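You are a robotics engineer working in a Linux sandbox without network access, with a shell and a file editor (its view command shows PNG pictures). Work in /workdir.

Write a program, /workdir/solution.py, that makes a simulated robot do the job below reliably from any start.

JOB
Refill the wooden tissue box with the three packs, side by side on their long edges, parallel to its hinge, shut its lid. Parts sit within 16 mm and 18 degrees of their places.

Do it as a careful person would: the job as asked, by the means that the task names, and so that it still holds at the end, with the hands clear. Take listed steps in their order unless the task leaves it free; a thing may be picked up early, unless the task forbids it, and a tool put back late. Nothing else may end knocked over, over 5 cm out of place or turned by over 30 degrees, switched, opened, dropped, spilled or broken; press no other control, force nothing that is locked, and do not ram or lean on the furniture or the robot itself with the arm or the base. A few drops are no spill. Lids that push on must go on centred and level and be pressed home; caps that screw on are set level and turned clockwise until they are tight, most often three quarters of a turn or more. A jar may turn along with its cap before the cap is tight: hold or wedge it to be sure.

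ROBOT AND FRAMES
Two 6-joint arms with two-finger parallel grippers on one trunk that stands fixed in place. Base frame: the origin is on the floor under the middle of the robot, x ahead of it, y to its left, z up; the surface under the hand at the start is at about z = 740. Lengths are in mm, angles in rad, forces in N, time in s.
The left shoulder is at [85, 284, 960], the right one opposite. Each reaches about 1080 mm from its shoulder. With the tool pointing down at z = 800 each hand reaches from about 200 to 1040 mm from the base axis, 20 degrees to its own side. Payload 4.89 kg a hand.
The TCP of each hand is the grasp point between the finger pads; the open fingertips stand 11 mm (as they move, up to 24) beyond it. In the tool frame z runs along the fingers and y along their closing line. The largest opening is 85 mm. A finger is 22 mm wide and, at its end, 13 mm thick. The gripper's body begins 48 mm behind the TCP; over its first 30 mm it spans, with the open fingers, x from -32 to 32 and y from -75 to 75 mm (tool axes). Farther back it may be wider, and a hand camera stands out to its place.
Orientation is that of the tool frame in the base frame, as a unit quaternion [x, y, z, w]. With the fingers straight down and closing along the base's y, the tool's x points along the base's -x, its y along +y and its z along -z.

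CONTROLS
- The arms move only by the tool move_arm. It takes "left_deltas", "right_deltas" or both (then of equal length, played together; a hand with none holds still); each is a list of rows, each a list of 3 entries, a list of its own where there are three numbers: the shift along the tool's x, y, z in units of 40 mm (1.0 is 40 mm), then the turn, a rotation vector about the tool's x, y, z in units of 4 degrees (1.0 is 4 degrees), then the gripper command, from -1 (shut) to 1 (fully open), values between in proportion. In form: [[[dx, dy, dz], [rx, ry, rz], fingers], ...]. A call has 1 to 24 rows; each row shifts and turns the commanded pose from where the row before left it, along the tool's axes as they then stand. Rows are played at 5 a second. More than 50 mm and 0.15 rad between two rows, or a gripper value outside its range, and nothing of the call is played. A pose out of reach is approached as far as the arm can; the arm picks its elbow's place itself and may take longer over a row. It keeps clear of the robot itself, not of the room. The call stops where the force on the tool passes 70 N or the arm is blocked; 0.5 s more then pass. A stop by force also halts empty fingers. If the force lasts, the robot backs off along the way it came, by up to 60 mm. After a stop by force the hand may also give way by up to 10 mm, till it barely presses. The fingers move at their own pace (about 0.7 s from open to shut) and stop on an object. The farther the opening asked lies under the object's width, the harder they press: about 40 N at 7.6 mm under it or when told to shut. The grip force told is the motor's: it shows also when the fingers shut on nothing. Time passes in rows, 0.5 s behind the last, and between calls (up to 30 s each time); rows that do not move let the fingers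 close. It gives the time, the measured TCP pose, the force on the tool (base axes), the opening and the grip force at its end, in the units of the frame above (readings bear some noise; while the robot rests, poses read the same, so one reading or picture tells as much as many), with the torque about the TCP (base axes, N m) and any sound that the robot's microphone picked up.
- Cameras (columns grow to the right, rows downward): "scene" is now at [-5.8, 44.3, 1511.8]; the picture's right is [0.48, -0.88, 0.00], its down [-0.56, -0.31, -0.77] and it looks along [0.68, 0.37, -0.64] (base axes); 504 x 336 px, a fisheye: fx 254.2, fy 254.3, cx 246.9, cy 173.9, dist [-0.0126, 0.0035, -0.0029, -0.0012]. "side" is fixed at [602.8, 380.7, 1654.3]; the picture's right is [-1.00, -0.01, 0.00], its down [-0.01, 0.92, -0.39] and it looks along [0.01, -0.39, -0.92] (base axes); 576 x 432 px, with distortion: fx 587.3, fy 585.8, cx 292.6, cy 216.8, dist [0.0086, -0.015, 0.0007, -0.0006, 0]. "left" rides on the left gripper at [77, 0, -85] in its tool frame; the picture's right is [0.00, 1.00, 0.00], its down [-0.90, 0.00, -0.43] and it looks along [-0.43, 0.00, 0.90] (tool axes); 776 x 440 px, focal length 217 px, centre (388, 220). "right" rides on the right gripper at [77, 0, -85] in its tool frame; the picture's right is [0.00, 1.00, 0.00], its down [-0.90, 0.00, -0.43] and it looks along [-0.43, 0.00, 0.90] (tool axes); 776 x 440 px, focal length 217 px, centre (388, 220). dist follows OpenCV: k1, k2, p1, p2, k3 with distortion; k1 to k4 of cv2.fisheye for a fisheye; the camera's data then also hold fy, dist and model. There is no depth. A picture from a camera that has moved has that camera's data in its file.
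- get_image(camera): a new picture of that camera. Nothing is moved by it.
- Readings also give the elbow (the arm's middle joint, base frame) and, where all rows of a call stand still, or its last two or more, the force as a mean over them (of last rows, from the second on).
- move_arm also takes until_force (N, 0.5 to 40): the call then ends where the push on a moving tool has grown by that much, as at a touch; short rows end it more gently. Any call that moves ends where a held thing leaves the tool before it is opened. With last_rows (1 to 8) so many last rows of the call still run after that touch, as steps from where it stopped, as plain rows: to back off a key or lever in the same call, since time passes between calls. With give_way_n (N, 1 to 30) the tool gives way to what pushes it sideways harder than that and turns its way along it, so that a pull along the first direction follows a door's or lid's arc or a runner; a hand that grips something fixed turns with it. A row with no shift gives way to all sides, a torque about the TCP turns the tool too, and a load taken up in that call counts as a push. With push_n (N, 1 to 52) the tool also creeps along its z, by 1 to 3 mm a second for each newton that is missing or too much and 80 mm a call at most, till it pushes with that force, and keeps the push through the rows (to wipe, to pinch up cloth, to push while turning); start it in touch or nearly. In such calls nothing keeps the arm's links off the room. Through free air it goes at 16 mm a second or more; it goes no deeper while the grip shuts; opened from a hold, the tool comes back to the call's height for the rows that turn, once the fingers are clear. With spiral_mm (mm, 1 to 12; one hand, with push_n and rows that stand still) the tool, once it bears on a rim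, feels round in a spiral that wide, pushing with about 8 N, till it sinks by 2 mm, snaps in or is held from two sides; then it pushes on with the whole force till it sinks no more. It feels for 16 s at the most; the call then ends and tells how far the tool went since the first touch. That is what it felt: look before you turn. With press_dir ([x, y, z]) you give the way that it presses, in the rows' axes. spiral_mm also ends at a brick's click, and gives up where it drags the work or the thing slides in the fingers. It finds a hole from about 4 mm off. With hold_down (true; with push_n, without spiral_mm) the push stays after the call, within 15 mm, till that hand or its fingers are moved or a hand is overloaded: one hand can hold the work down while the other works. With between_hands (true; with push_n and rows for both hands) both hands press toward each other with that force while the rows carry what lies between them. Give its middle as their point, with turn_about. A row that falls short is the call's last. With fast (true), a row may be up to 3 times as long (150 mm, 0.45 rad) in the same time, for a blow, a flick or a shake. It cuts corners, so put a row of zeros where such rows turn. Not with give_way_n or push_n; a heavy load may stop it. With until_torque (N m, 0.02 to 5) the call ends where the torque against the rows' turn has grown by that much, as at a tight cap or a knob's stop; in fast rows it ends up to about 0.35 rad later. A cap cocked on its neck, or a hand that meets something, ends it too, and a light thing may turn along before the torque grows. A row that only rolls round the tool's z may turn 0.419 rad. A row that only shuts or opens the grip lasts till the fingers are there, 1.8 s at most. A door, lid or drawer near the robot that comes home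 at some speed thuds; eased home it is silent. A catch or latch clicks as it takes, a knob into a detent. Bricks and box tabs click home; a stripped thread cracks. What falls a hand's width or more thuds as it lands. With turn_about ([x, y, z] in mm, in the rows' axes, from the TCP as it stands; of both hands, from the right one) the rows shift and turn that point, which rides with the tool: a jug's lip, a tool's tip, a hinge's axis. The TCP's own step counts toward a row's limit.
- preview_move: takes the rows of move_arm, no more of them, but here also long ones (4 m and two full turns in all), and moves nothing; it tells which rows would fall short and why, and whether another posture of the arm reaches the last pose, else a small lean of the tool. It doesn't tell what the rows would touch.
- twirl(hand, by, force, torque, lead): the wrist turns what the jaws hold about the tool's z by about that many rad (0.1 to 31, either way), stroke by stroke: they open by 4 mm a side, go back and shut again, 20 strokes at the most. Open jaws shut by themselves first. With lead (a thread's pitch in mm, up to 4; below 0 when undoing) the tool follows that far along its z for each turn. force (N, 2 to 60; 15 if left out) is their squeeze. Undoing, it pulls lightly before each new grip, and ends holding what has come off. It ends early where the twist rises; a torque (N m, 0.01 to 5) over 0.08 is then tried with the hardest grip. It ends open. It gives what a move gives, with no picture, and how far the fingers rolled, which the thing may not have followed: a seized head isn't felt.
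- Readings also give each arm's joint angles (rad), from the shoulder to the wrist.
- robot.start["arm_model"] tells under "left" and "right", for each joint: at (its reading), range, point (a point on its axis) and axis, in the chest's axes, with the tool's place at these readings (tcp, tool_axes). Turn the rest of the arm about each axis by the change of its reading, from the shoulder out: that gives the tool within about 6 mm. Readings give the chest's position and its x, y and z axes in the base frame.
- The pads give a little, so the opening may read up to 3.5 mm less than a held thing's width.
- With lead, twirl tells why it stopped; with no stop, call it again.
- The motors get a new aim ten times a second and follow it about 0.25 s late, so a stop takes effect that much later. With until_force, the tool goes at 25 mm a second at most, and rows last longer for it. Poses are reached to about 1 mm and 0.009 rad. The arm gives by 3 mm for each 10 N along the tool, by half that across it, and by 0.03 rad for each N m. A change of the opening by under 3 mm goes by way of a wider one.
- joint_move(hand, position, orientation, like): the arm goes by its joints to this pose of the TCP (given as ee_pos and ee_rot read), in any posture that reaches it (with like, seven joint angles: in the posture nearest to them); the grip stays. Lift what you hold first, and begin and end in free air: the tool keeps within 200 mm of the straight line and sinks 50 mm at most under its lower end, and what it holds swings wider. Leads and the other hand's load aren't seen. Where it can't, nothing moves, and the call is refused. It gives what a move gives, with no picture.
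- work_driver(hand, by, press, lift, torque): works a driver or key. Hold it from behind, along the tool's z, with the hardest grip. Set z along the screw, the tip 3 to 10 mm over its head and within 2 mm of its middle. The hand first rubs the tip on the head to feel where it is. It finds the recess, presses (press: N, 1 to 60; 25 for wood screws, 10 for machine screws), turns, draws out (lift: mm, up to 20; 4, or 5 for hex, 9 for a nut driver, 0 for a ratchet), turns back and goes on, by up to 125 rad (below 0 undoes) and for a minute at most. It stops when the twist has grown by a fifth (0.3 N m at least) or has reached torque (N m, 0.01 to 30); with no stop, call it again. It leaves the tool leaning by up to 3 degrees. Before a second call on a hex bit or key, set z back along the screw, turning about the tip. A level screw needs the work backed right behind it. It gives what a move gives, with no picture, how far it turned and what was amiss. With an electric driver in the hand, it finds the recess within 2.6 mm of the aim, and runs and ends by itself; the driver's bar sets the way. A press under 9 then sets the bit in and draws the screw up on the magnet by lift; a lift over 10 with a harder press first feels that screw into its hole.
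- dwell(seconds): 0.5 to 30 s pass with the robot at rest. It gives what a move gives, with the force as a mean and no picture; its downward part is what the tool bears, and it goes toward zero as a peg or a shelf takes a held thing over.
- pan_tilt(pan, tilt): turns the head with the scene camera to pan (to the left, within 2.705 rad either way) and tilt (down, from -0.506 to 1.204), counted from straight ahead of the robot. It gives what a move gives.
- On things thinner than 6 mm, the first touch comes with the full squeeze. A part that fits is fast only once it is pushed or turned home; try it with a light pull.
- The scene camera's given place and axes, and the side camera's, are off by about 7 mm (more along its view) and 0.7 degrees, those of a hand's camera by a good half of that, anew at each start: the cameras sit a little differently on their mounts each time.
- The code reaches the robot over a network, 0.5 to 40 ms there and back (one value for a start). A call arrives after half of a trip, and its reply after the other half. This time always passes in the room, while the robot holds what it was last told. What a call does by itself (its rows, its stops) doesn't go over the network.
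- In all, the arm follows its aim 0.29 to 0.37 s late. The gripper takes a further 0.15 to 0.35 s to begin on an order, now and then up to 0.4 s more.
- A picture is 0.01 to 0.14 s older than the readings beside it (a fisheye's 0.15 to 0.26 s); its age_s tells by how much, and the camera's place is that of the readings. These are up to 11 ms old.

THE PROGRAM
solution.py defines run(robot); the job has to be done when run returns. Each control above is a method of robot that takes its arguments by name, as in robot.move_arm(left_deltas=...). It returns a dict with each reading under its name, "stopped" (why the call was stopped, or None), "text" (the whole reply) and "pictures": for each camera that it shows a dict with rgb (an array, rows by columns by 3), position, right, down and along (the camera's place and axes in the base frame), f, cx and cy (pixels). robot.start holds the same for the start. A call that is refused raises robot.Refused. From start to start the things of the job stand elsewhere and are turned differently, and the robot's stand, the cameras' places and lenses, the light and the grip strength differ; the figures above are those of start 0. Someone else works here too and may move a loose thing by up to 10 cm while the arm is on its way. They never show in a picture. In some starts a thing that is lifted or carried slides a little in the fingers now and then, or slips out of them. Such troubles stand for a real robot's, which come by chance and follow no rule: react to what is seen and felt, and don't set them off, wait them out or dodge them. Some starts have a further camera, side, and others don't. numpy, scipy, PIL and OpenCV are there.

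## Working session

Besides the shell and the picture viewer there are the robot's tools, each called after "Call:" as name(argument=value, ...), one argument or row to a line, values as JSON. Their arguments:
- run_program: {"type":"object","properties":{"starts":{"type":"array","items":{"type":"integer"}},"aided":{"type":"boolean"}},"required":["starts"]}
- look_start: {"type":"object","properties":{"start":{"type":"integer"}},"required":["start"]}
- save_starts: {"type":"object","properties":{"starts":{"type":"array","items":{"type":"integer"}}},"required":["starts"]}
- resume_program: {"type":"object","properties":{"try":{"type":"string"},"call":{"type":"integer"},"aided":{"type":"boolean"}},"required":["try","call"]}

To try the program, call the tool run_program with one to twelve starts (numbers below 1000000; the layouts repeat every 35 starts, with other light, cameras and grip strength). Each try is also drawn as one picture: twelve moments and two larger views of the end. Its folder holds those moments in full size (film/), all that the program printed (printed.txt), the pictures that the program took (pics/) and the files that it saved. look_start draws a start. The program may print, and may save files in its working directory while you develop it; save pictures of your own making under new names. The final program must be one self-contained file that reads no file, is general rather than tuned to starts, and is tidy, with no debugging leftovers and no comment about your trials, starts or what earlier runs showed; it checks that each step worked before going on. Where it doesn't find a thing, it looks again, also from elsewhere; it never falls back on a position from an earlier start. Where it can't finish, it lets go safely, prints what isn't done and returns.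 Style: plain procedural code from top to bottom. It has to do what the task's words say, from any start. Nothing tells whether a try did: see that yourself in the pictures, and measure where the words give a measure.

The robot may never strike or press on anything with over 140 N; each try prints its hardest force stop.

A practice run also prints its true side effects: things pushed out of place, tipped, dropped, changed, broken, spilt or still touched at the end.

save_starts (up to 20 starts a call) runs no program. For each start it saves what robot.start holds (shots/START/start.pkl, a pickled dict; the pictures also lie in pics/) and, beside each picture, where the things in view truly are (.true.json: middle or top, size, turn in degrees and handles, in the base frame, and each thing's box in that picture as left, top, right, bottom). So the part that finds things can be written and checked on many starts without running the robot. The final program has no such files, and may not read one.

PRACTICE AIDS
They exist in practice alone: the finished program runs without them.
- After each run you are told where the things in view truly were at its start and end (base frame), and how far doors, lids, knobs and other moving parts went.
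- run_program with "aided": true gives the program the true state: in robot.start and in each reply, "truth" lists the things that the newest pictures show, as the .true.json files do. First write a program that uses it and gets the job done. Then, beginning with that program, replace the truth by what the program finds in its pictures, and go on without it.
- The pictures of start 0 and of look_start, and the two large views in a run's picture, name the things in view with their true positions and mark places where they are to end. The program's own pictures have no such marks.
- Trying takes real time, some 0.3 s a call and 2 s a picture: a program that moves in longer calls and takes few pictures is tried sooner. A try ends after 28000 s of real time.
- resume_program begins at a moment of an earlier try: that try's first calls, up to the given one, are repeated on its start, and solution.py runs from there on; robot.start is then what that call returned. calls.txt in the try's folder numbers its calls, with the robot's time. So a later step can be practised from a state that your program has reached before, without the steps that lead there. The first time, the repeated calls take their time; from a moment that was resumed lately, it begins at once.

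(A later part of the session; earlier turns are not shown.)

```bash
cd /workdir && cat src/see.py
```

```text
# ---------------------------------------------------------------- pictures

def apply(pose, points):
    return points @ pose[..., :3, :3].swapaxes(-1, -2) + pose[..., None, :3, 3]


def project(lens, points):
    """Pixels of the points, for any number of 3x4 projections."""
    local = lens.astype(np.float32) @ np.vstack([points.T, np.ones(len(points))]).astype(np.float32)
    return (local[..., :2, :] / np.maximum(local[..., 2:, :], 1e-3)).swapaxes(-1, -2)


def sample(image, pixels, method=cv2.INTER_LINEAR):
    rows = np.ascontiguousarray(pixels.reshape(-1, *pixels.shape[-2:]))
    return cv2.remap(image, rows, None, method).reshape(pixels.shape[:-1] + image.shape[2:])


def first_hit(origins, rays, blocks):
    """At what multiple of each ray from its origin the first block is met."""
    nearest = np.full(rays.shape[:-1], np.inf, np.float32)
    for inverse in map(np.linalg.inv, blocks):
        start = apply(inverse, origins).astype(np.float32)
        slowness = 1 / (rays @ inverse[:3, :3].T + 1e-9).astype(np.float32)
        middle, half = np.moveaxis(-start * slowness, -1, 0), np.moveaxis(np.abs(slowness), -1, 0)
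        enter, leave = np.maximum.reduce(list(middle - half)), np.minimum.reduce(list(middle + half))
        nearest = np.where((enter < leave) & (enter > 0), np.minimum(nearest, enter), nearest)
    return nearest


def covered(view, blocks):
    """The view, with what lies behind the blocks marked as hidden."""
    rows, columns = np.indices(view["depth"].shape) * 4
    rays = np.dstack([columns, rows, np.ones_like(rows)]) @ np.linalg.inv(view["lens"][:, :3]).T
    return {**view, "depth": np.minimum(view["depth"], first_hit(view["place"][None], rays, blocks))}


def look(hand, hiding=None):
    """A picture of the hand's camera, with maps of how much each pixel looks like band, paper and wood."""
    picture = now["robot"].get_image(camera=hand)["pictures"][hand]
    camera = shift(*picture["position"])
    camera[:3, :3] = np.column_stack([picture["right"], picture["down"], picture["along"]])
    tool = tool_pose(hand)
    camera = tool @ now["mount"][hand] @ np.linalg.inv(tool) @ camera
    inner = np.array([[picture["f"], 0, picture["cx"] - 0.5], [0, picture["f"], picture["cy"] - 0.5], [0, 0, 1]])
    rgb = picture["rgb"].astype(np.float32)
    logs = np.log(cv2.GaussianBlur(rgb, (0, 0), 1.0) + 10)
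    light = logs.mean(2)
    plain = (np.ptp(logs, axis=2) < 0.3) & (light > np.median(light)) & (rgb.max(2) < 250)
    logs -= np.median(logs[plain], axis=0)
    red, green, blue = np.moveaxis(logs, 2, 0)
    band = np.clip(np.minimum(1.8 * green - red - 0.8 * blue - 0.26, green - red - 0.05) / 0.1, -1, 1)
    glare = rgb[..., 0] > 0.96 * rgb[..., 0].max()
    wood = np.clip(np.minimum(green - blue - 0.13 + 0.09 * glare, red - green + 0.12) / 0.04, -1, 1)
    paper = np.clip(np.minimum(0.22 - np.ptp(logs, axis=2), logs.mean(2) + 1.0) / 0.06, -1, 0.25)
    rgb *= max(1, 180 / np.median(rgb[plain]))
    view = dict(rgb=rgb, place=camera[:3, 3], lens=inner @ np.linalg.inv(camera)[:3], f=picture["f"], logs=logs,
                stuff=np.dstack([band, paper, wood]), blurred={},
                depth=np.full((rgb.shape[0] // 4, rgb.shape[1] // 4), 1e4, np.float32))
    return covered(view, hiding or gripper_blocks(tool, reading(hand, "opening")))


def slopes(image, sigma):
    """Column and row slopes, scaled so that a step shows with its height."""
    smooth = cv2.GaussianBlur(image, (0, 0), sigma)
    return [cv2.Scharr(smooth, -1, *order, scale=np.hypot(sigma, 0.9) * 2.5 / 32) for order in ((1, 0), (0, 1))]


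def blurred(view, sigma):
    """The picture's edge tensor and its maps at this blur, in pixels."""
    level = int(np.clip(np.round(2 * np.log2(sigma)), -1, 7))
    if level not in view["blurred"]:
        across, down = slopes(view["rgb"], 2 ** (level / 2))
        tensor = np.dstack([(a * b).mean(2) for a, b in ((across, across), (across, down), (down, down))])
        view["blurred"][level] = tensor, cv2.GaussianBlur(view["stuff"], (0, 0), 2 ** (level / 2))
    return view["blurred"][level]


# ---------------------------------------------------------------- models and their fit

def pieces(lines, step):
    """Polylines cut into short pieces, as pairs of end points."""
    cuts = [np.linspace(a, b, int(np.linalg.norm(np.subtract(a, b)) / step) + 2)
            for line in lines for a, b in zip(line, line[1:])]
    return np.concatenate([np.stack([cut[:-1], cut[1:]], 1) for cut in cuts])


def edges_of(block):
    corners = itertools.combinations(itertools.product((-1, 1), repeat=3), 2)
    edges = np.array([pair for pair in corners if np.abs(np.subtract(*pair)).sum() == 2])
    return list(apply(block, edges))


def patches_of(block, counts):
    """Small patches all over the block: their middles, and their outward normals scaled by area."""
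    middles, normals = [], []
    for axis, side in itertools.product(range(3), (-1, 1)):
        ticks = [[side] if i == axis else (2 * np.arange(n) + 1) / n - 1 for i, n in enumerate(counts)]
        face = list(itertools.product(*ticks))
        area = 4 * np.prod(np.delete(sizes(block), axis)) / len(face)
        middles += face
        normals += [side * area * frame_of(block)[:3, axis]] * len(face)
    return apply(block, np.array(middles)), np.array(normals)


def pack_model(half, step=11):
    """Edges and surface of a pack with these half sizes; the band runs round its longest axis."""
    body, long = np.diag([*half, 1]), np.argmax(half)
    band = np.diag([*np.where(half == half[long], BAND, half), 1])
    lines = edges_of(body) + [edge for edge in edges_of(band) if edge[0, long] == edge[1, long]]
    middles, normals = patches_of(body, np.round(half / half[long] * 88 / step).astype(int) + (half < 20))
    edges = pieces(lines, step)
    return dict(edges=edges, sides=np.trunc(1.001 * edges.mean(1) / half), middles=middles, normals=normals, solids=[body],
                stuff=np.eye(3)[np.where(np.abs(middles[:, long]) < BAND, 0, 1)])


def box_model(angle, step=11):
    """Edges and wooden surface of the box, with its lid at this angle."""
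    lid, is_open = box_blocks(np.eye(4), angle)[-1], bool(angle > 50)
    body = span(-65, 65, -63.5, 63.5, -BOX_HEIGHT, FRONT_RIM)
    lines = [edge for edge in edges_of(body) if edge[:, 2].min() < FRONT_RIM - 1]
    lines += [[(-65, -63.5, 0), (-65, 64, 0), (65, 64, 0), (65, -63.5, 0)], [(-59, 58, 0), (59, 58, 0)]]
    middles, normals = patches_of(body, (4, 4, 2))
    middles, normals = middles[normals[:, 2] == 0], normals[normals[:, 2] == 0]
    if is_open:
        lines += [[(-59, y, FRONT_RIM), (59, y, FRONT_RIM)] for y in (-63.5, INNER_FRONT)]
        lines += [[(x, 57.5, 0), (x, -63.5, 0), (x * 65 / 59, -63.5, 0)] for x in (-59, 59)]
    face, oval = -3 if is_open else 3, np.linspace(0, 2 * np.pi, 200 // step)
    on_lid = [np.column_stack([33.5 * np.cos(oval), 20.5 * np.sin(oval) - 55.1, np.full_like(oval, face)]),
              [(58, 3.4, face), (58, -LID_LENGTH, face), (-58, -LID_LENGTH, face), (-58, 3.4, face), (58, 3.4, face)]]
    lines += [apply(hinge(angle), np.array(line)) for line in on_lid + [[(-58, -LID_LENGTH, 3), (58, -LID_LENGTH, 3)]] * is_open]
    spots, outward = patches_of(lid, (4, 4, 1))
    solid = np.linalg.norm(spots - lid[:3, 3], axis=1) > 40
    middles, normals = np.vstack([middles, spots[solid]]), np.vstack([normals, outward[solid]])
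    return dict(edges=pieces(lines, step), middles=middles, normals=normals / 3, solids=[body, lid],
                stuff=np.tile([0, 0, 1], (len(middles), 1)))


def in_sight(view, poses, points, solids):
    """For each pose: the points' rays from the camera, and which of them are not hidden."""
    eyes = apply(np.linalg.inv(poses), view["place"][None])
    lenses = view["lens"] @ poses
    pixels, depth = project(lenses, points), lenses[:, 2, :3] @ points.T + lenses[:, 2, 3:]
    free = first_hit(eyes, points - eyes, solids) > 0.995
    free &= (depth > 20) & (sample(view["depth"], pixels / 4, cv2.INTER_NEAREST) > depth - 3)
    return points - eyes, free


def evidence(view, model, poses, blur):
    """For rows of nearby poses: scores of the model's edges and surface, and how much of each is in sight."""
    leading, lenses = poses[:, 0], view["lens"] @ poses
    scale = view["f"] / np.median(np.linalg.norm(leading[:, :3, 3] - view["place"], axis=1)) * 1.15
    tensor, stuff = blurred(view, blur * scale)
    middles = model["edges"].mean(1)
    along = project(lenses[:, 0], model["edges"][:, 1]) - project(lenses[:, 0], model["edges"][:, 0])
    rays, free = in_sight(view, leading, middles, model["solids"])
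    lengths = np.linalg.norm(np.cross(unit(rays), model["edges"][:, 1] - model["edges"][:, 0]), axis=-1) * free
    if "sides" in model:        # the edges of a face that is seen edge-on would all count the same line
        lengths *= np.clip((-unit(rays) * model["sides"]).max(-1) / 0.2, 0, 1)
    x, y = np.moveaxis(unit(along), -1, 0)
    form = np.stack([y * y - 3 * x * x, -8 * x * y, x * x - 3 * y * y], -1)
    step = np.einsum("knmc,kmc->knm", sample(tensor, project(lenses, middles), cv2.INTER_CUBIC), form)
    edges = np.einsum("knm,km->kn", np.log1p(np.sqrt(step.clip(0)) / 6) - 0.6, lengths)
    rays, free = in_sight(view, leading, model["middles"], model["solids"])
    areas = -(unit(rays) * model["normals"]).sum(-1).clip(None, 0) * free / 12
    surface = np.einsum("knmc,kmc->kn", sample(stuff, project(lenses, model["middles"])),
                        areas[..., None] * model["stuff"])
    return edges, surface, lengths.sum(1), areas.sum(1)


def nudges(steps):
    """Poses from rows of three shifts and three turns in degrees."""
    poses = np.zeros(steps.shape[:-1] + (4, 4))
    turns = Rotation.from_rotvec(np.radians(steps[..., 3:]).reshape(-1, 3)).as_matrix()
    poses[..., :3, :3], poses[..., :3, 3], poses[..., 3, 3] = turns.reshape(*steps.shape[:-1], 3, 3), steps[..., :3], 1
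    return poses


def search(score, starts, spread, blurs, count=48, stiffness=0.0):
    """Random search about each start, drawing in on its best tries. Returns the poses and their scores."""
    random, spread = np.random.default_rng(0), np.array(spread, float)
    centres = np.zeros((len(starts), 1, 6))
    tries = random.normal(size=(len(starts), count, 6))
    for blur in blurs:
        tries[:, :1] = centres
        values = score(starts[:, None] @ nudges(tries * spread), blur) - stiffness * (tries ** 2 * (spread > 0)).sum(-1)
        best = np.take_along_axis(tries, np.argsort(-values)[:, :count // 5, None], 1)
        scatter, centres = best - centres, best.mean(1, keepdims=True)
        tries = centres + random.normal(size=(len(starts), count, count // 5)) @ scatter / np.sqrt(count // 5)
    poses = starts[:, None] @ nudges(centres * spread)
    return poses[:, 0], score(poses, blurs[-1])[:, 0]


def scorer(views, model):
    return lambda poses, blur: sum(sum(evidence(view, model, poses, blur)[:2]) for view in views)


def likeliest(score, poses, blur, count):
    """The best of many poses, leaving out those much like a better one."""
    values = np.concatenate([score(poses[i:i + 1000, None], blur)[:, 0] for i in range(0, len(poses), 1000)])
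    poses, chosen = poses[np.argsort(-values)], []
    while len(poses) and len(chosen) < count:
        chosen.append(poses[0])
        poses = poses[np.linalg.norm((poses - poses[0]) * [45, 45, 45, 1], axis=(1, 2)) > 18]
    return np.array(chosen)


def spread_over(places, turns):
    poses = np.repeat(np.array(turns)[None], len(places), 0)
    poses[..., :3, 3] += places[:, None]
    return poses.reshape(-1, 4, 4)


def grid(x0, x1, y0, y1, z, step):
    return np.array(list(itertools.product(np.arange(x0, x1, step), np.arange(y0, y1, step), [z])))


def calibrate(hand):
    """Find how the camera sits on its mount, from the outline of the open gripper."""
    view, tool = look(hand), tool_pose(hand)
    eye = apply(np.linalg.inv(tool), view["place"][None])[0]
    lens = view["lens"] @ tool @ shift(*eye)
    outline = np.concatenate([OUTLINE, OUTLINE[:, ::-1] * [1, -1, 1]]) - eye
    points = np.linspace(outline[:, 0], outline[:, 1], 7)[1:-1].reshape(-1, 3)
    outward = np.tile(unit(project(lens, outline[:, 1]) - project(lens, outline[:, 0]))[:, ::-1] * [1, -1], (5, 1))
    fields = {blur: np.dstack(slopes(view["rgb"].mean(2), blur)) for blur in (1, 3)}

    def score(poses, blur):
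        rise = (sample(fields[blur], project(lens @ poses, points), cv2.INTER_CUBIC) * outward).sum(-1)
        return np.arcsinh(rise / 20).sum(-1)

    start = likeliest(score, spread_over(np.mgrid[-12:13:2, -12:13:2, -16:17:2].reshape(3, -1).T, [np.eye(4)]), 3, 1)
    poses, _ = search(score, start, [3, 3, 3, 0.3, 0.3, 0.3], [3] * 3 + [1] * 20, 200, 0.1)
    now["mount"][hand] = shift(*eye) @ np.linalg.inv(poses[0]) @ shift(*-eye)


def quality(views, model, pose):
    """The score for each millimetre of edge in sight, and how much the surface looks as it should."""
    edges, surface, length, area = np.sum([[part.item() for part in evidence(view, model, pose[None, None], FINE)]
                                           for view in views], 0)
    return (edges + surface) / (length + 60), (surface - 15) / (area + 15)


def box_candidates(views, anywhere):
    """Poses around where the box was last seen or, for a shut box, wherever wood surrounds a darker middle."""
    if not anywhere or now["lid"] > 50:
        far = 360 if anywhere else 120
        return now["box"] @ spread_over(grid(-far, far + 1, -far, far + 1, 0, 12),
                                        [turn(0, 0, a) for a in range(-40, 41, 10)])
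    places = grid(500, 1200, -500, 500, TABLE + BOX_HEIGHT, 9)
    ring = [(0, 0, 0)] + [44 * turn(0, 0, a)[:3, 0] for a in range(0, 360, 30)]
    ranks = []
    for view in views:
        pixels = project(view["lens"], (places[:, None] + ring).reshape(-1, 3)).reshape(-1, len(ring), 2)
        light, wood = sample(view["logs"].mean(2), pixels), sample(view["stuff"], pixels)[:, 1:, 2]
        ranks.append(wood.mean(1) + np.minimum(light.mean(1) - light[:, 0], 0.5))
    return spread_over(places[np.argsort(-np.max(ranks, 0))[:120]], [turn(0, 0, a) for a in range(0, 360, 10)])


def locate_box(views, anywhere=False):
    """Update the box and its lid's angle from the views. Returns whether it was found."""
    poses, fits = box_candidates(views, anywhere), []
    for angles in (0, 10, 16, 24, 32), (100, LID_OPEN, 96, 91, 86, 81):
        shortlist = likeliest(scorer(views, box_model(angles[0], 30)), poses, 5, 12)
        for angle in angles:
            score = scorer(views, box_model(angle))
            starts = likeliest(score, shortlist, 4, 3)
            if anywhere and angle == 0:
                starts = np.concatenate([starts @ turn(0, 0, a) for a in range(0, 360, 90)])
            fitted, scores = search(score, starts, [5, 5, 0, 0, 0, 4], [4, 3, 2, 1.4, 1.4], 40)
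            nearby = np.concatenate([centre @ spread_over(grid(-6, 7, -7.5, 8, 0, 1.5), [np.eye(4)])
                                     for centre in [fitted[np.argmax(scores)]] + [now["box"]] * (not anywhere)])
            (pose,), (value,) = search(score, likeliest(score, nearby, FINE, 1), [1, 1, 0, 0, 0, 1], [FINE] * 5, 40)
            fits.append((value * (1 if angle in (0, LID_OPEN) else 0.86), angle, pose))
    _, angle, pose = max(fits, key=lambda fit: fit[0])
    if max(quality([view], box_model(angle), pose)[0] for view in views) < 0.85:
        return False
    now.update(box=pose, lid=angle)
    return True


def explained(view, blocks):
    """The view without the pixels that show these blocks."""
    return {**view, "depth": np.where(covered(view, blocks)["depth"] < view["depth"], 0, view["depth"])}


def pack_quality(views, model, pose):
    """The quality of a pack's fit, or zero unless it shows paper, with green just where the band should be."""
    fit, surface = quality(views, model, pose)
    band = quality(views, {**model, "stuff": (2 * model["stuff"] - 1) * [1, 0, 0]}, pose)[1]
    in_shade = distance(pose, now["box"] @ shift(0, 38, BOX_FLOOR + PACK[2])) < 15      # at the back, under the lid
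    return fit * (fit > 1.0 - 0.45 * in_shade and surface > -0.3 - 0.2 * in_shade and band > 0.6 - 0.2 * in_shade)


def fit_packs(views, half, candidates, leeway, may_lean, neighbours):
    """Credible packs of these half sizes as (score, block); each is taken as level unless it clearly leans."""
    model, body = pack_model(half), np.diag([*half, 1])

    def score(poses, blur):
        sunk = -clearances((poses @ body).reshape(-1, 4, 4), neighbours).min(1).reshape(poses.shape[:2])
        return scorer(views, model)(poses, blur) - 25 * (sunk - 1.5).clip(0)

    starts = likeliest(scorer(views, pack_model(half, 22)), candidates, 3, 6)
    starts = search(score, starts, [4, 4, leeway, 0, 0, 5], [3, 2, 2, 1.4, 1.4, FINE], stiffness=2)[0]
    starts = likeliest(score, starts, FINE, 2)
    level = leaning = search(score, starts, [1, 1, leeway, 0, 0, 1], [FINE] * 5, stiffness=1)
    if may_lean:
        leaning = search(score, starts, [3, 3, 5, 9, 7, 3], [3, 2, 2, 1.4, 1.4] + [FINE] * 7, 100)
    fits = []
    for pose, value, leaning_pose, leaning_value in zip(*level, *leaning):
        if pack_quality(views, model, leaning_pose) > max(1.0, pack_quality(views, model, pose)) + 0.3:
            pose, value = leaning_pose, 0.9 * leaning_value
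        if pack_quality(views, model, pose) and gap([pose @ body], neighbours) > -6:
            fits.append((value * (1 if half[2] == PACK[2] else 0.85), upright(pose @ body)))
    return fits


def pack_candidates(views, half, centre, radius, floor):
    """Resting poses within the radius whose band would fall on green pixels."""
    places = grid(centre[0] - radius, centre[0] + radius, centre[1] - radius, centre[1] + radius, floor + half[2], 6)
    rise, near = (0, 8) if half[2] == PACK[0] else (half[2], 1)
    green = [sample(blurred(view, near)[1] + 1, project(view["lens"], places + [0, 0, rise])[:, None])[:, 0, 0]
             for view in views]
    return spread_over(places[np.max(green, 0) > 0.8 / near], [turn(0, 0, a) for a in range(0, 180, 12)])


def clear_of(poses, half, blocks):
    """Those of the poses in which a pack of these half sizes does not sink deep into one of the blocks."""
    for block in blocks:
        poses = poses[clearances(poses @ np.diag([*half, 1]), [block])[:, 0] > -12]
    return poses


def pick_out_packs(views, options, leeway, most):
    """Take the best fitting pack out of the views again and again. Returns the total score and the blocks."""
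    total, found, walls = 0, [], box_blocks(now["box"], now["lid"])[:4]
    while len(found) < most:
        options = [(half, clear_of(poses, half, found[-1:] or walls)) for half, poses in options]
        fits = [fit for half, poses in options if len(poses)
                for fit in fit_packs(views, half, poses, leeway, len(options) > 1, walls + found)]
        if not fits:
            break
        score, block = max(fits, key=lambda fit: fit[0])
        total, found, views = total + score, found + [block], [explained(view, [block]) for view in views]
    return total, found


def unexplained_green(view, found):
    """Points at all heights where a pack may be, on the rays of green pixels that the found packs don't explain."""
    depth = explained(view, [block @ np.diag([1.1, 1.3, 1.15, 1]) for block in found])["depth"]
    green = np.argwhere((blurred(view, 1.4)[1][::4, ::4, 0] > 0.5) & (depth > 90))[:, ::-1] * 4
    rays = np.column_stack([green, np.ones(len(green))]) @ np.linalg.inv(view["lens"][:, :3]).T
    heights = np.arange(TABLE + 25, TABLE + 165, 4) - view["place"][2]
    return (view["place"] + heights[:, None, None] * rays / rays[:, 2:]).reshape(-1, 3)


def find_tumbled(views, centre, radius, found):
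    """The block of one more pack near a point, in any attitude, or None."""
    spots = np.concatenate([unexplained_green(view, found) for view in views])
    spots = spots[np.abs(spots[:, :2] - centre).max(1) < radius]
    if len(spots) < 150:
        return None
    random, count, model, rough = np.random.default_rng(0), 120000, pack_model(PACK), pack_model(PACK, 22)
    on_band = random.choice(np.flatnonzero(model["stuff"][:, 0]), count)
    tilts = random.uniform(-90, 90, (count, 1)) * np.eye(6)[random.choice([3, 4], count)]
    poses = nudges(np.column_stack([random.choice(spots, count), random.uniform(0, 180, (count, 1)) * [0, 0, 1]])) @ nudges(tilts)
    poses[:, :3, 3] = apply(poses, -model["middles"][on_band, None])[:, 0]
    poses = poses[(poses[:, 2, :3] * unit(model["normals"][on_band])).sum(1) > -0.2]
    poses = clear_of(poses, PACK, box_blocks(now["box"], now["lid"]) + found + [span(0, 2000, -1000, 1000, 0, TABLE)])
    if not len(poses):
        return None
    views = [explained(view, found) for view in views]
    poses, _ = search(scorer(views, rough), likeliest(scorer(views, rough), poses, 6, 30), [7, 7, 7, 10, 10, 10],
                      [6, 6, 4, 4, 4, 3, 3], 80)
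    starts = likeliest(scorer(views, model), poses, 2, 8)
    poses, scores = search(scorer(views, model), starts, [4, 4, 4, 6, 6, 6], [3, 2, 2, 1.4, 1.4] + [FINE] * 7, 100)
    pose = poses[np.argmax(scores)]
    return upright(pose @ np.diag([*PACK, 1])) if pack_quality(views, model, pose) > 1.4 else None


def locate_packs(views, centre, radius, floor, leeway, most):
    """Blocks of the packs near a point: level on their long edges, or lying anyhow if that fits better."""
    options = [(half, pack_candidates(views, half, centre, radius, floor))
               for half in (PACK, PACK[[0, 2, 1]], PACK[[2, 1, 0]])]
    _, found = max((pick_out_packs(views, chosen, leeway, most) for chosen in (options[:1], options)),
                   key=lambda result: result[0])
    tumbled = find_tumbled(views, centre, radius, found) if len(found) < most else None
    if tumbled is None:
        return found
    return [tumbled] + locate_packs([explained(view, [tumbled]) for view in views], centre, radius, floor, leeway, most - 1)


def behind_box(views):
    return [covered(view, box_blocks(now["box"], now["lid"])) for view in views]


def over_box(pack):
    return np.abs((np.linalg.inv(now["box"]) @ pack)[:2, 3]).max() < 66


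def on_long_edge(pack):
    return np.allclose(sizes(pack), PACK, atol=1)


def seated(pack):
    """Whether a block in the box frame stands on its long edge on the floor, along the hinge."""
    return on_long_edge(pack) and np.abs(np.diag(frame_of(pack))).min() > 0.98 and pack[2, 3] < BOX_FLOOR + PACK[2] + 6


def traced(views, pack):
    """A list with the pack's block if its edges still show near its last pose, else an empty one."""
    model = pack_model(sizes(pack))
    (pose,), _ = search(scorer(views, model), frame_of(pack)[None], [3, 3, 1, 0, 0, 3], [3, 2, 1.4, FINE, FINE])
    return [pose * [*sizes(pack), 1]] if quality(views, model, pose)[0] > 1.2 else []


def locate_stowed(views):
    """Update the packs in the open box, as blocks in its frame, the front one first."""
    if now["lid"] < 50:
        return
    views, box = behind_box(views), now["box"]
    packs = list(filter(over_box, locate_packs(views, box[:2, 3], 54, box[2, 3] + BOX_FLOOR, 0, 3)))
    for earlier in sorted(now["stowed"], key=seated):
        if len(packs) < 3 and gap([box @ earlier], packs) > -8:
            if not seated(earlier):
                packs += traced(views, box @ earlier)
            elif any(pack[2, 3] > box[2, 3] - 20 for pack in packs):        # one that lies on top may hide it
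                packs.append(box @ earlier)
    now["stowed"] = sorted((np.linalg.inv(box) @ pack for pack in packs), key=lambda pack: pack[1, 3])


def locate_loose(views, centre, radius):
    stowed = [now["box"] @ pack for pack in now["stowed"]]
    views = [explained(view, stowed) for view in behind_box(views)]
    return [pack for pack in locate_packs(views, centre, radius, TABLE + 2, 1, 3 - len(stowed)) if not over_box(pack)]


def locate_clutter(views):
    """Points of the table plane where no view shows the bare table or the bare floor of the blue tray."""
    places = grid(600, 1050, -400, 400, TABLE, 7)
    bare = np.zeros(len(places), bool)
    for view in views:
        pixels = project(view["lens"], places)[:, None]
        tensor, logs = sample(blurred(view, 1.4)[0], pixels)[:, 0], sample(view["logs"], pixels)[:, 0]
        pale, blue = (np.ptp(logs, axis=1) < 0.2) & (logs.mean(1) > -0.35), logs[:, 2] - logs[:, 0] > 0.15
        bare |= (tensor[:, 0] + tensor[:, 2] < 200) & (pale | blue) & (pixels[:, 0] > 2).all(1)
    rows = bare.reshape(len(set(places[:, 0])), -1)
    crossed = np.flatnonzero((rows[:28] & rows[1:29] & rows[2:30]).mean(1) < 0.15)
    rows[:crossed.max(initial=0) + 1] = False       # all before the table's front edge
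    now["clutter"] = places[~bare]


def survey():
    """Look over the table with both hands, from more places till all is found. Returns whether the box was."""
    box_seen, now["packs"] = False, []
    for x, y in (780, 40), (860, -70), (780, -250), (700, 140), (860, 180):
        goals = {hand: within_reach(hand, shift(x, y + 190 * side, 1030) @ DOWN) for hand, side in SIDE.items()}
        for hand in sorted(SIDE, key=lambda h: SIDE[h] * (tool_pose(h) - goals[h])[1, 3]):
            travel(hand, goals[hand], 85)
        views = [look(hand) for hand in SIDE]
        if now["clutter"] is None:
            locate_clutter(views)
        box_seen = box_seen or now["box"] is not None and locate_box(views) or locate_box(views, anywhere=True)
        if box_seen:
            seen = locate_loose(views, (830, 0), 450)
            now["packs"] = (seen + [pack for pack in now["packs"] if gap([pack], seen) > -8])[:3 - len(now["stowed"])]
            if len(known_packs()) == 3:
                break
    return box_seen


def see_box(hand, load=None):
    """Look at the box from where the hand is; an empty hand also looks at what is in it."""
    view = look(hand) if load is None else explained(look(hand), [tool_pose(hand) @ load])
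    found = locate_box([view])
    if found and load is None:
        locate_stowed([view])
    return found


def see_pack(hand, pack):
    """Look at the pack and its neighbours. Returns the pack that is nearest to its last place, or None."""
    if over_box(pack):
        seen = [now["box"] @ other for other in now["stowed"]] if see_box(hand) else []
    else:
        views = behind_box([look(hand)])
        seen = locate_loose(views, pack[:2, 3], 135)
        if gap([pack], seen) > 0:       # from above a pack on end hides its band, and only its edges show
            seen += traced(views, pack)
        unseen = [other for other in now["packs"] if other is not pack and gap([other], seen) > -8]
        now["packs"] = (seen + sorted(unseen, key=lambda other: -distance(other, pack)))[:3 - len(now["stowed"])]
    return min(seen, key=lambda other: distance(other, pack), default=None)


def squared_up(hand, load):
    """The held pack centred between the pads, and no more aslant than their opening allows."""
    across = frame_of(load)[:3, 1] * np.sign(load[1, 1])
    slant, most = np.degrees(np.arcsin(across[2])), 3.3 * max(0, reading(hand, "opening") - 2 * sizes(load)[1] - 0.3)
    load = shift(0, across @ ([0, 0, 12] - load[:3, 3]), 0) @ load
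    return shift(0, 0, 12) @ turn(np.clip(slant, -most, most) - slant, 0, 0) @ shift(0, 0, -12) @ load


def see_load(hand, load):
    """The held pack, which may have slid and swung between the pads, as a block in the tool frame."""
    tool, half = tool_pose(hand), sizes(load)
    view = look(hand, [tool @ span(-12, 12, -45, 45, -240, -49)])       # between the fingers only the palm hides it
    model, expected = pack_model(half), tool @ frame_of(squared_up(hand, load))
    crosswise = np.ptp(model["edges"][..., 1], axis=1) > 0      # the paper's stripes do not run this way
    model.update({part: np.repeat(model[part], 1 + 2 * crosswise, 0) for part in ("edges", "sides")})
    score = scorer([view], model)
    slides, swings = np.mgrid[-15:16:1.5, 0:1, -24:12:1.5].reshape(3, -1).T, np.arange(-24, 25, 3)
    slides = slides[np.argsort(np.linalg.norm(slides, axis=1))]
    rows = np.array([expected @ spread_over(slides, [turn(0, swing, 0)]) for swing in swings])
    starts = rows[range(len(rows)), score(rows, 1.2).argmax(1)]
    poses, scores = search(score, starts, [1, 1, 1, 1.2, 1, 0.8], [1.4] + [FINE] * 7, 50, 2)
    return np.linalg.inv(tool) @ poses[np.argmax(scores - 8 * np.abs(swings))] @ np.diag([*half, 1])
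```

```bash
cd /workdir && cat src/job.py
```

```text
# ---------------------------------------------------------------- the lid

def at_lid_edge(angle, lean, opening, depth, inward=0.0):
    """Tool pose in the box frame: the front pad at the lid's front edge, its tip that deep beyond it."""
    corner = hinge(angle) @ [0, -LID_LENGTH, -3, 1]
    return (shift(*corner[:3]) @ shift(0, inward, 0) @ turn(-lean, 0, 0) @ DOWN
            @ shift(0, opening / 2, depth - tip(opening)))


def lid_tool(hand, *edge):
    """The same pose in the base frame, the hand the way round that suits its wrist."""
    flip = HALF_TURN if abs(wrist_roll(hand, now["box"] @ DOWN)) > 90 else np.eye(4)
    return within_reach(hand, now["box"] @ at_lid_edge(*edge) @ flip, pivot=5)


def box_stayed(before):
    return distance(before, now["box"]) < 12 and before[:3, 0] @ now["box"][:3, 0] > 0.98


def approach_box(hand, *edge):
    """Bring the empty hand to a pose over the box and measure the box from there, following it if it has moved."""
    for _ in range(4):
        before = now["box"]
        arrived = travel(use(hand), lid_tool(hand, *edge), edge[2])
        if not see_box(hand):
            if not survey():
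                return False
        elif arrived and box_stayed(before):
            return True
    return False


def inspect_box(hand):
    return approach_box(hand, 0, 0, 60, -130, -25)


def straddle_strip(hand, depth):
    """One finger goes before the shut lid, the other into its hole."""
    return (approach_box(hand, 0, 8, 56, -55, -7) and now["lid"] < 60
            and move(hand, [lid_tool(hand, 0, 8, 56, -14, -7)], 56, step=15)
            and move(hand, [lid_tool(hand, 0, 8, 56, depth, -7)], 56, step=5, until_force=4))


def pinch_lightly(hand):
    """Hold the strip so lightly that it swivels between the pads and the box stays down. Returns the opening."""
    opening = STRIP - 1.15
    for _ in range(12):
        set_fingers(hand, opening)
        move(hand, [], opening, rest=4)
        force = reading(hand, "gripper_force")
        if 1.5 <= force <= 4.3:
            return opening
        opening += np.clip((force - 3) / 9, -0.3, 0.6)
        set_fingers(hand, 50)
    return None


def slide_box(hand, place):
    """Slide the shut box over the table by the strip of its lid."""
    if straddle_strip(hand, -1):
        way = shift(*place - now["box"][:3, 3])
        move(hand, [within_reach(hand, way @ tool_pose(hand), pivot=5)], STRIP + 1, step=3, until_force=20)
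        now["box"] = way @ now["box"]
    let_go(hand, 56)


def on_lid_arc(hand, angle):
    return lid_tool(hand, angle, 8, 41, 14, np.clip((angle - 20) * 0.15, 0, 3))


def raise_lid(hand):
    """Lift the shut lid by its strip, then push it on with the front finger."""
    opening = pinch_lightly(hand) if straddle_strip(hand, 14) else None
    if opening is None:
        return let_go(hand, 56)
    for start, end in (0, 12), (12, 36), (36, 63):
        way = [on_lid_arc(hand, angle) for angle in range(start + 3, end + 1, 3)]
        while way and not move(hand, way, opening, rest=0):
            way = way[1 + int(np.argmin([distance(pose, tool_pose(hand)) for pose in way])):]
        now["reply"] = now["robot"].dwell(seconds=1)
        if not -1.45 < reading(hand, "mean force")[2] < 3:      # the box is coming along, or the lid is stuck
            move(hand, [on_lid_arc(hand, angle) for angle in range(end - 3, -1, -3)], opening)
            return let_go(hand, 56)
    move(hand, [lid_tool(hand, 63, 8, 20, 14, 3)], 20, rest=3)
    move(hand, [lid_tool(hand, a, (102 - a) / 5, 20, 14, 1) for a in range(66, 103, 3)], 20)
    now["lid"] = LID_OPEN
    let_go(hand, 26, 40)


def push_lid_back(hand):
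    """Push the standing lid on to its stop."""
    angle = now["lid"]
    travel(hand, lid_tool(hand, angle, 0, 40, -25, -16), 40)
    if move(hand, [lid_tool(hand, angle, 0, 40, 14, -16)], 40, step=6, until_force=3):
        move(hand, [lid_tool(hand, a, 0, 40, 14, -2) for a in np.linspace(angle, LID_OPEN, 6)], 40, step=5)
        move(hand, [lid_tool(hand, LID_OPEN, 0, 40, 14, -10)], 40, step=5)
    let_go(hand, 40, 40)


def lower_lid(hand):
    """Draw the lid over by its top edge and let it down against the front finger."""
    angle = now["lid"]
    travel(hand, lid_tool(hand, angle, 0, 26, -25, -10), 26)
    if move(hand, [lid_tool(hand, angle, 0, 26, 16, -10)], 26, step=6, until_force=3):
        move(hand, [lid_tool(hand, a, 0, 22, 17, -10 + (angle - a) / 5) for a in np.linspace(angle, 62, 14)], 22)
        move(hand, [lid_tool(hand, 60, 0, 56, 15, 0)], 56, step=6)
        arc = [(a, np.interp(a, [10, 25, 60], [0, -6, 0]), 56, np.interp(a, [0, 20, 60], [3, 9, 14]),
                np.interp(a, [0, 16, 30], [9, 2, 1])) for a in [*range(56, 20, -4), *np.linspace(20, 0, 13)]]
        move(hand, [lid_tool(hand, *edge) for edge in arc], 56, rest=5)
        move(hand, [shift(*-5 * now["box"][:3, 1]) @ tool_pose(hand)], 56, step=2)
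        now["lid"] = 0.0
    let_go(hand, 56)


def shut_lid(hand):
    for _ in range(3):
        if now["lid"] > 60:
            lower_lid(use(hand))
        if inspect_box(hand) and now["lid"] < 3:
            return True
    return False


# ---------------------------------------------------------------- the packs

def in_box(middle, bottom):
    """Pack pose in the box frame. Near the hinge it tips forward on its lower edge, to keep the hand off the lid."""
    lean = np.clip((middle + 17) / 2.1, 0, 20)
    return shift(0, middle - PACK[1], bottom) @ turn(lean, 0, 0) @ shift(0, PACK[1], PACK[2])


def reach_at_box(hand, hold=None):
    """The spare reach over all poses in which a pack goes in; hold is the tool in the pack's frame."""
    if hold is None:
        hold = shift(0, 0, PACK[2] - GRIP_DEPTH + tip(2 * PACK[1])) @ DOWN
    poses = in_box(-34, 8), in_box(-18, 8), in_box(4, -66)
    return min(spare_reach(hand, now["box"] @ pose @ hold) for pose in poses)


def box_hand():
    return max(SIDE, key=lambda hand: min(reach_at_box(hand), 25) + (hand == "right"))


def faces(pack):
    """Where a block in the box frame begins and ends, on the way from the front to the hinge."""
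    half = np.abs(pack[1, :3]).sum()
    return pack[1, 3] - half, pack[1, 3] + half


def gaps():
    """Both ends of the room before each pack in the box, and behind the last one."""
    ends = [INNER_FRONT, *itertools.chain(*map(faces, now["stowed"])), -INNER_FRONT]
    return list(zip(ends[::2], ends[1::2]))


def free_slot():
    """The foremost gap that takes a pack and is not too near the lid, or None."""
    return next(((front, back) for front, back in gaps() if back - front > 2 * PACK[1] + 3 and front < -5), None)


def entry():
    """Where the next pack goes in: upright and far back if the gap allows, with room for the fingers."""
    front, back = free_slot()
    play = (back - front) / 2 - PACK[1]
    return np.clip(-19, front + PACK[1] + min(play, 4), back - PACK[1] - min(play, 11))


def grasp_on(pack, offset, pitch, roll, depth):
    """Tool pose that grips the pack across its y, from above."""
    half = sizes(pack)
    back = tip(2 * half[1]) - depth + 8 * abs(np.sin(np.radians(pitch)))
    return frame_of(pack) @ shift(offset, 0, half[2]) @ turn(roll, 0, 0) @ turn(0, pitch, 0) @ shift(0, 0, back) @ DOWN


def best_turn(hand, hold):
    """The pack looks alike after a half turn: the hold, of these two, that suits the arm at the box."""
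    def trouble(option):
        wrist = abs(wrist_roll(hand, now["box"] @ option))
        return wrist / 10 + 100 * (wrist > 160) + 20 * max(0, -reach_at_box(hand, option))
    return min((hold, HALF_TURN @ hold), key=trouble)


def grasp_options(pack, for_box):
    """Costs, offsets, pitches, rolls and depths. A fallen pack is taken aslant at one end, to be turned up."""
    if on_long_edge(pack):
        rolls = range(-6, 7, 6) if for_box else range(-24, 25, 6)
        pitches = range(-18, 19, 6) if for_box else range(-30, 31, 6)
        return [(abs(offset) / 8 + abs(pitch) / 4 + abs(roll) / 3 + less, offset, pitch, roll, GRIP_DEPTH - less)
                for offset, pitch, roll, less in itertools.product(range(-42, 43, 14), pitches, rolls, (0, 8))]
    return [] if for_box else [(abs(pitch - 42) / 6 + abs(roll) / 3, end * (sizes(pack)[0] - 12), end * pitch, roll, 28)
                               for end, pitch, roll in itertools.product((1, -1), range(30, 61, 6), range(-18, 19, 6))]


def plan_grasp(hand, pack, for_box):
    """The cheapest clear grasp as (cost, tool, opening, stance), or None. For the box it must also allow stowing."""
    others, best = obstacles(without=pack) + [span(0, 2000, -1000, 1000, 0, TABLE + 2)], None
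    stances = [stance(pack, z) for z in range(3) if abs(frame_of(pack)[2, z]) > 0.35]
    options = [(cost + 10 * (1 - frame_of(block)[2, 2]), block, *grasp)
               for block in stances for cost, *grasp in grasp_options(block, for_box)]
    for cost, block, offset, pitch, roll, depth in sorted(options, key=lambda option: option[0]):
        if best and cost >= best[0]:
            break
        tool, width = grasp_on(block, offset, pitch, roll, depth), 2 * sizes(block)[1]
        if (tool[2, 2] > -0.4 or spare_reach(hand, shift(0, 0, 20) @ tool) < 0
                or any(distance(tool, miss) < 12 for miss in now["misses"])):
            continue
        hold = np.linalg.inv(frame_of(block)) @ grasp_on(block, offset, pitch, 0, depth)
        if for_box and max(reach_at_box(hand, hold), reach_at_box(hand, HALF_TURN @ hold)) < -4:
            continue
        for flip, extra in itertools.product((np.eye(4), HALF_TURN), (28, 18, 9)):
            opening = min(85, width + extra)
            wrist = abs(wrist_roll(hand, tool @ flip))
            swept = (tool, width), (tool, opening), (raised(hand, tool, 890), opening)
            room = gap([part for pose, fingers in swept for part in limb_blocks(hand, pose @ flip, fingers)], others)
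            total = cost + wrist / 60 + (28 - extra) / 6 + 4 * max(0, 4 - room)
            least_room = -5 if over_box(pack) and extra < 10 else 1     # in the box the fingertips may wedge in
            if wrist < 160 and room > least_room and (best is None or total < best[0]):
                best = total, tool @ flip, opening, block
    return best


def squeeze(load):
    return 2 * sizes(load)[1] - SQUEEZE


def holding(hand, load):
    return -4 < reading(hand, "opening") - 2 * sizes(load)[1] < 9 and reading(hand, "gripper_force") > 8


def overlap(load):
    """How far the fingertips reach down the held pack."""
    return sizes(load)[2] - (np.linalg.inv(frame_of(load)) @ [0, 0, tip(2 * sizes(load)[1]), 1])[2]


def lower_onto(hand, tool, load):
    """Lower the held pack till it touches, at about this tool pose, and let go."""
    move(hand, [shift(0, 0, 35) @ tool], squeeze(load), step=15)
    move(hand, [shift(0, 0, -12) @ tool], squeeze(load), step=4, until_force=3)
    if holding(hand, load) and not over_box(tool):
        now["packs"].append(upright(tool_pose(hand) @ load))
    let_go(hand, min(85, 2 * sizes(load)[1] + 22), 80)


def approach_pack(hand, pack, for_box):
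    """Bring the hand before the pack and measure it from there, following it if it has moved. Returns it and a plan."""
    plan = plan_grasp(hand, pack, for_box)
    for attempt in range(5):
        _, tool, opening, _ = plan
        above = within_reach(hand, tool @ shift(0, 0, -70))
        if attempt and distance(above, tool_pose(hand)) < 25 and above[:3, 1] @ tool_pose(hand)[:3, 1] > 0.97:
            return pack, plan
        if not travel(hand, above, opening):
            now["misses"].append(tool)
        pack = see_pack(hand, pack)
        plan = None if pack is None else plan_grasp(hand, pack, for_box)
        if plan is None:
            break
    now["misses"].append(tool)
    return None, None


def pick(hand, pack, for_box):
    """Grip the pack and lift it. Returns it as a block in the tool frame, or None with the hand empty."""
    pack, plan = approach_pack(hand, pack, for_box)
    if plan is None:
        return None
    _, tool, opening, block = plan
    move(hand, [tool @ shift(0, 0, -36)], opening, step=15)
    if move(hand, [tool], opening, step=5, until_force=5):
        set_fingers(hand, squeeze(block))
    if holding(hand, block):
        now["packs"] = [other for other in now["packs"] if other is not pack]
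        now["stowed"] = [other for other in now["stowed"] if distance(now["box"] @ other, pack) > 1]
        load = np.linalg.inv(tool_pose(hand)) @ block
        move(hand, [raised(hand, tool_pose(hand), tool[2, 3] + 100)], squeeze(load), step=20)
        if holding(hand, load):
            load = see_load(hand, load)
            if overlap(load) > 7:
                return load
            lower_onto(hand, frame_of(block) @ np.linalg.inv(frame_of(load)), load)
            return None
    else:
        now["misses"].append(tool)
    let_go(hand, opening)
    return None


def make_room(hand, pack):
    """Draw the open box by a wall away from a pack that is too close to it. Returns whether there was a way."""
    box = np.array(box_blocks(now["box"], now["lid"]))
    way = max((shift(*60 * turn(0, 0, heading)[:3, 0]) for heading in range(0, 360, 30)),
              key=lambda way: gap(way @ box, now["packs"]) + min(0, spare_reach(hand, way @ now["box"] @ DOWN) - 20))
    grips = [now["box"] @ turn(0, 0, wall) @ shift(along, -61, tip(6) - 17) @ DOWN @ flip
             for along, wall, flip in itertools.product((0, 34, -34), (0, 90, -90), (np.eye(4), HALF_TURN))]
    grips = [grip for grip in grips if min(spare_reach(hand, shift(0, 0, 40) @ grip), spare_reach(hand, way @ grip)) >= 0
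             and abs(wrist_roll(hand, grip)) < 150 and gap(limb_blocks(hand, grip, 20), known_packs() + [box[-1]]) > 3
             and gap(limb_blocks(hand, way @ grip, 20), now["packs"]) > 3]
    if gap([pack], box) > 45 or not grips:
        return False
    now.setdefault("home", now["box"][:3, 3])
    if travel(use(hand), shift(0, 0, 40) @ grips[0], 20) and move(hand, grips[:1], 20, step=5, until_force=4):
        set_fingers(hand, 2)
        move(hand, [way @ grips[0]], 2, step=4, until_force=10)
    let_go(hand, 20)
    return True


def nudge(pack):
    """Push a hemmed-in pack over the table with shut fingers, to free one end. Returns whether there was a way."""
    others, pushes = obstacles(without=pack), []
    heading = np.degrees(np.arctan2(pack[1, 1], pack[0, 1]))
    for hand, quarter, slant, roll in itertools.product(SIDE, range(4), range(-30, 31, 10), (90, -90)):
        course = shift(*pack[:2, 3], TABLE + 22) @ turn(0, 0, heading + 90 * quarter)
        half = np.abs(course[:3, 1] @ pack[:3, :3]).sum()
        pusher = turn(10, 0, 0) @ turn(0, slant, 0) @ DOWN @ turn(0, 0, roll) @ shift(0, 0, -tip(0))
        start, end = (course @ shift(0, y - half - 11, 0) @ pusher for y in (-12, 45))
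        way = raised(hand, start, 900), start, end
        if (all(spare_reach(hand, pose) >= 0 and abs(wrist_roll(hand, pose)) < 160 for pose in way)
                and gap([block for pose in way for block in limb_blocks(hand, pose, 0)], others) > 2
                and gap(gripper_blocks(start, 0), [pack]) > 2 and gap([shift(*45 * course[:3, 1]) @ pack], others) > -3):
            freed = gap([course @ shift(0, half + 45, 0)], others)
            pushes.append((abs(slant) / 3 + abs(wrist_roll(hand, start)) / 30 - min(freed, 50), hand, way))
    if not pushes:
        return False
    _, hand, (above, start, end) = min(pushes, key=lambda push: push[0])
    if travel(use(hand), above, 0) and move(hand, [start], 0, step=5, until_force=4):
        move(hand, [end], 0, step=5, until_force=4)
        move(hand, [start], 0, step=10)
    let_go(hand, 0, 100)
    return True


def lowest(middle, hold):
    """Tool pose with the pack sunk into the box until the hand comes near something, or the pack near the floor."""
    (front, back), top = free_slot(), BOX_FLOOR + 2 * PACK[2]
    others = [span(-53, 53, INNER_FRONT, front, BOX_FLOOR, top), span(-53, 53, back, -INNER_FRONT, BOX_FLOOR, top),
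              *box_blocks(np.eye(4), LID_OPEN + 3)]         # the hand may come close to the lid
    for bottom in np.arange(-30, BOX_FLOOR + 8, -1):
        tool = in_box(middle, bottom) @ hold
        if gap(gripper_blocks(tool, 2 * PACK[1]) + gripper_blocks(tool, 2 * PACK[1] + 6), others) < 3.5:
            break
    return now["box"] @ tool


def carry_to_box(hand, load):
    """Bring the held pack over the front of the box and measure both. Returns the load, or None if that failed."""
    for rise in 20, 20, 60, 20, 110, 20, 20:
        before, hold = now["box"], best_turn(hand, np.linalg.inv(frame_of(load)))
        above = now["box"] @ in_box(entry(), rise) @ hold
        arrived = travel(hand, within_reach(hand, above, 60), squeeze(load), load)
        if not holding(hand, load):
            return None
        load = see_load(hand, load)
        if see_box(hand, load) and arrived and box_stayed(before) and rise == 20:
            return load
    return None


def stow(hand, load):
    """Put the held pack into the free gap. All but the last move back, to let the fingers down before them."""
    for sideways in (0, 4, -4, 0) if free_slot() else ():
        load = carry_to_box(hand, load)
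        if load is None or now["lid"] < 99:
            break
        hold = shift(sideways, 0, 0) @ best_turn(hand, np.linalg.inv(frame_of(load)))
        if reach_at_box(hand, hold) < -12:
            break
        inside = lowest(entry(), hold)
        if move(hand, [now["box"] @ in_box(entry(), 8) @ hold], squeeze(load), step=10):
            move(hand, [inside], squeeze(load), step=5, until_force=4)
        if not holding(hand, load):
            break
        if distance(tool_pose(hand), inside) < 20:
            if len(now["stowed"]) < 2:
                middles = np.arange(max(4, free_slot()[0] + 48), entry(), -5)[::-1]
                move(hand, [lowest(middle, hold) for middle in middles], squeeze(load), step=8, until_force=6)
            let_go(hand, 40, 70)
            return True
        move(hand, [raised(hand, tool_pose(hand), now["box"][2, 3] + 100)], squeeze(load), step=15)
    return False


def push_home(hand):
    """Reach down into a gap with the shut fingers turned sideways, and slide the packs behind it to the back wall."""
    for index, (front, face) in enumerate(gaps()):
        home = -INNER_FRONT - 2 * PACK[1] * (len(now["stowed"]) - index)
        if front + 27 < face < home - 10:
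            break
    else:
        return
    roll = wrist_roll(hand, now["box"] @ DOWN @ turn(0, 0, -90))
    sideways = DOWN @ turn(0, 0, np.clip(roll, -163, 163) - roll - 90) @ shift(0, 0, -tip(0))
    start = max(face - 22, (front + face) / 2)
    above, inside, low, end, back = (
        within_reach(hand, now["box"] @ shift(0, y, z) @ turn(np.clip((y + 30) / 4, 0, 10), 0, 0) @ sideways, tip(0))
        for y, z in ((start, 25), (start, -36), (start + 8, -49), (home - 12, -49), (home - 20, -49)))
    if travel(hand, above, 0) and move(hand, [inside], 0, step=5, rest=0, until_force=3):
        move(hand, [low, end], 0, step=3, until_force=3)
        move(hand, [back], 0, rest=0)
    let_go(hand, 0, 90)
    inspect_box(hand)


def draw_forward(hand, pack):
    """Pinch a pack in the box against the front wall, so that all the room lies behind it."""
    opening = faces(np.linalg.inv(now["box"]) @ pack)[1] - INNER_FRONT + 14
    if not 48 < opening < 85 or not on_long_edge(pack):
        return False
    if (travel(use(hand), lid_tool(hand, 0, 0, opening, -20, -4), opening)
            and move(hand, [lid_tool(hand, 0, 0, opening, 32, -4)], opening, step=5, until_force=4)):
        move(hand, [lid_tool(hand, 0, 0, 38, 32)], 33, step=2, rest=5)
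    let_go(hand, 45, 70)
    return True


def free_spot(hand, load):
    """Tool pose that stands the held pack on a bare, roomy spot which this hand and the one at the box both reach."""
    half, hold, others, partner = sizes(load), np.linalg.inv(frame_of(load)), obstacles(), box_hand()
    poses = spread_over(grid(700, 930, -260, 301, TABLE + half[2], 12), [turn(0, 0, a) for a in range(0, 360, 30)])
    spine = apply(poses, np.linspace(-half * [1, 0, 0], half * [1, 0, 0], 7))
    bare = cKDTree(now["clutter"][:, :2]).query(spine[..., :2])[0].min(1)
    costs = np.interp(bare, [0, 24, 60], [1200, 40, 0]) + np.linalg.norm(poses[:, :3, 3] - tool_pose(hand)[:3, 3], axis=1) / 4
    best = np.inf, None
    for cost, pose in zip(np.sort(costs), poses[np.argsort(costs)]):
        if cost > best[0]:
            break
        tool, next_grasp = pose @ hold, pose @ shift(0, 0, half[2]) @ DOWN
        wrist = abs(wrist_roll(hand, tool))
        reach = min(spare_reach(hand, shift(0, 0, 40) @ tool), spare_reach(partner, shift(0, 0, 30) @ next_grasp) + 15)
        cost += 20 * max(0, -reach) + 20 * max(0, wrist - 150) + wrist / 10
        if cost < best[0]:
            room = gap(limb_blocks(hand, tool, 85) + gripper_blocks(next_grasp, 60) + [tool @ load], others)
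            best = min(best, (cost + 20 * max(0, 15 - room), tool), key=lambda option: option[0])
    return best[1]


def set_down(hand, load):
    """Stand the held pack on the table; one that was taken lying or on end is turned by a quarter."""
    if not on_long_edge(load):
        load = min((load @ turn(0, angle, 0) for angle in (90, -90)), key=lambda turned: turned[2, 2])
    tool = free_spot(hand, load)
    travel(hand, within_reach(hand, shift(0, 0, 105) @ tool), squeeze(load), load)
    if holding(hand, load):
        lower_onto(hand, tool, load)


def packs_to_move():
    """Packs that lie badly in the box or block its front come first, then those on the table."""
    wrong = [pack for pack in now["stowed"] if not seated(pack)]
    if not wrong and not free_slot():
        wrong = now["stowed"][:1]
    return [now["box"] @ pack for pack in wrong] or now["packs"]


def free_pack(pack):
    """Make a pack that offers no grasp easier to take. Returns whether there was a way."""
    hand = box_hand()
    tried = draw_forward(hand, pack) if over_box(pack) else make_room(hand, pack) or nudge(pack)
    if tried:
        now.update(packs=[], misses=[])
    return tried


def move_a_pack():
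    """Take the handiest pack to the box, or to where it can be taken better. Returns False if none can be moved."""
    packs = packs_to_move()
    plans = [(plan[0] + 30 * (not for_box) + 2 * (hand != box_hand()), index, hand, for_box)
             for index, hand, for_box in itertools.product(range(len(packs)), SIDE, (True, False))
             if (plan := plan_grasp(hand, packs[index], for_box))]
    if not plans:
        return any(map(free_pack, packs))
    _, index, hand, for_box = min(plans)
    load = pick(use(hand), packs[index], for_box)
    if load is not None and not (for_box and stow(hand, load)) and holding(hand, load):
        set_down(hand, load)
    return True


# ---------------------------------------------------------------- the job

def refill():
    """Open the box and fill it, looking at it before every step. Returns what went wrong, or None."""
    idle = 0
    for _ in range(25):
        hand = box_hand()
        if not inspect_box(hand):
            return "the tissue box was not found"
        if hand != box_hand():
            continue
        if reach_at_box(hand) < (3 if now["lid"] < 60 else -3):       # the box may creep as its lid moves
            place = now["box"][:3, 3]
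            now.setdefault("home", place)
            if shut_lid(hand):
                slide_box(hand, place + unit([1, 1, 0] * (ARM_BASE[hand] - place)) * (15 - reach_at_box(hand)))
        elif now["lid"] < 60:
            raise_lid(hand)
        elif len(now["stowed"]) == 3 and all(map(seated, now["stowed"])):
            return None
        elif now["lid"] < 99:
            push_lid_back(hand)
        else:
            if all(map(seated, now["stowed"])):
                push_home(hand)
            if idle or len(known_packs()) != 3:
                survey()
            idle = 0 if move_a_pack() else idle + 1
            if idle == 3:
                return "no further pack could be found and gripped"
    return "the lid did not open" if now["lid"] < 99 else "the packs did not go in"


def work():
    """Returns what is not done, or None."""
    for hand in SIDE:
        calibrate(hand)
    if not survey():
        return "the tissue box was not found, so it is not refilled"
    trouble = refill()
    if trouble:
        return f"{sum(map(seated, now['stowed']))} of 3 packs are in place and the job is not finished: {trouble}"
    hand = box_hand()
    shut = shut_lid(hand)
    for _ in range(2):
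        if shut and "home" in now and np.linalg.norm(now["box"][:3, 3] - now["home"]) > 15:
            slide_box(hand, now["home"])
            shut = shut_lid(hand)
    return None if shut else "the packs are in, but the lid is not shut"


def withdraw(hand):
    """Put down whatever the hand still holds, and take it out of the way."""
    if reading(hand, "gripper_force") > 8 and reading(hand, "opening") > 25:
        move(hand, [shift(0, 0, TABLE + 30 - tool_pose(hand)[2, 3]) @ tool_pose(hand)], 23, step=5, until_force=3)
        let_go(hand, reading(hand, "opening") + 12, 80)
    park(hand)


def run(robot):
    now.update(robot=robot, reply=robot.start, mount={hand: np.eye(4) for hand in SIDE}, box=None, lid=0.0,
               packs=[], stowed=[], misses=[], clutter=None)
    try:
        missing = work()
    except robot.Refused as refusal:
        missing = f"the robot refused a move before the box was refilled and shut: {refusal}"
    for hand in SIDE:
        with contextlib.suppress(robot.Refused):
            withdraw(hand)
    print(f"Not done: {missing}." if missing else "Done: the three packs are in the box and its lid is shut.")
```

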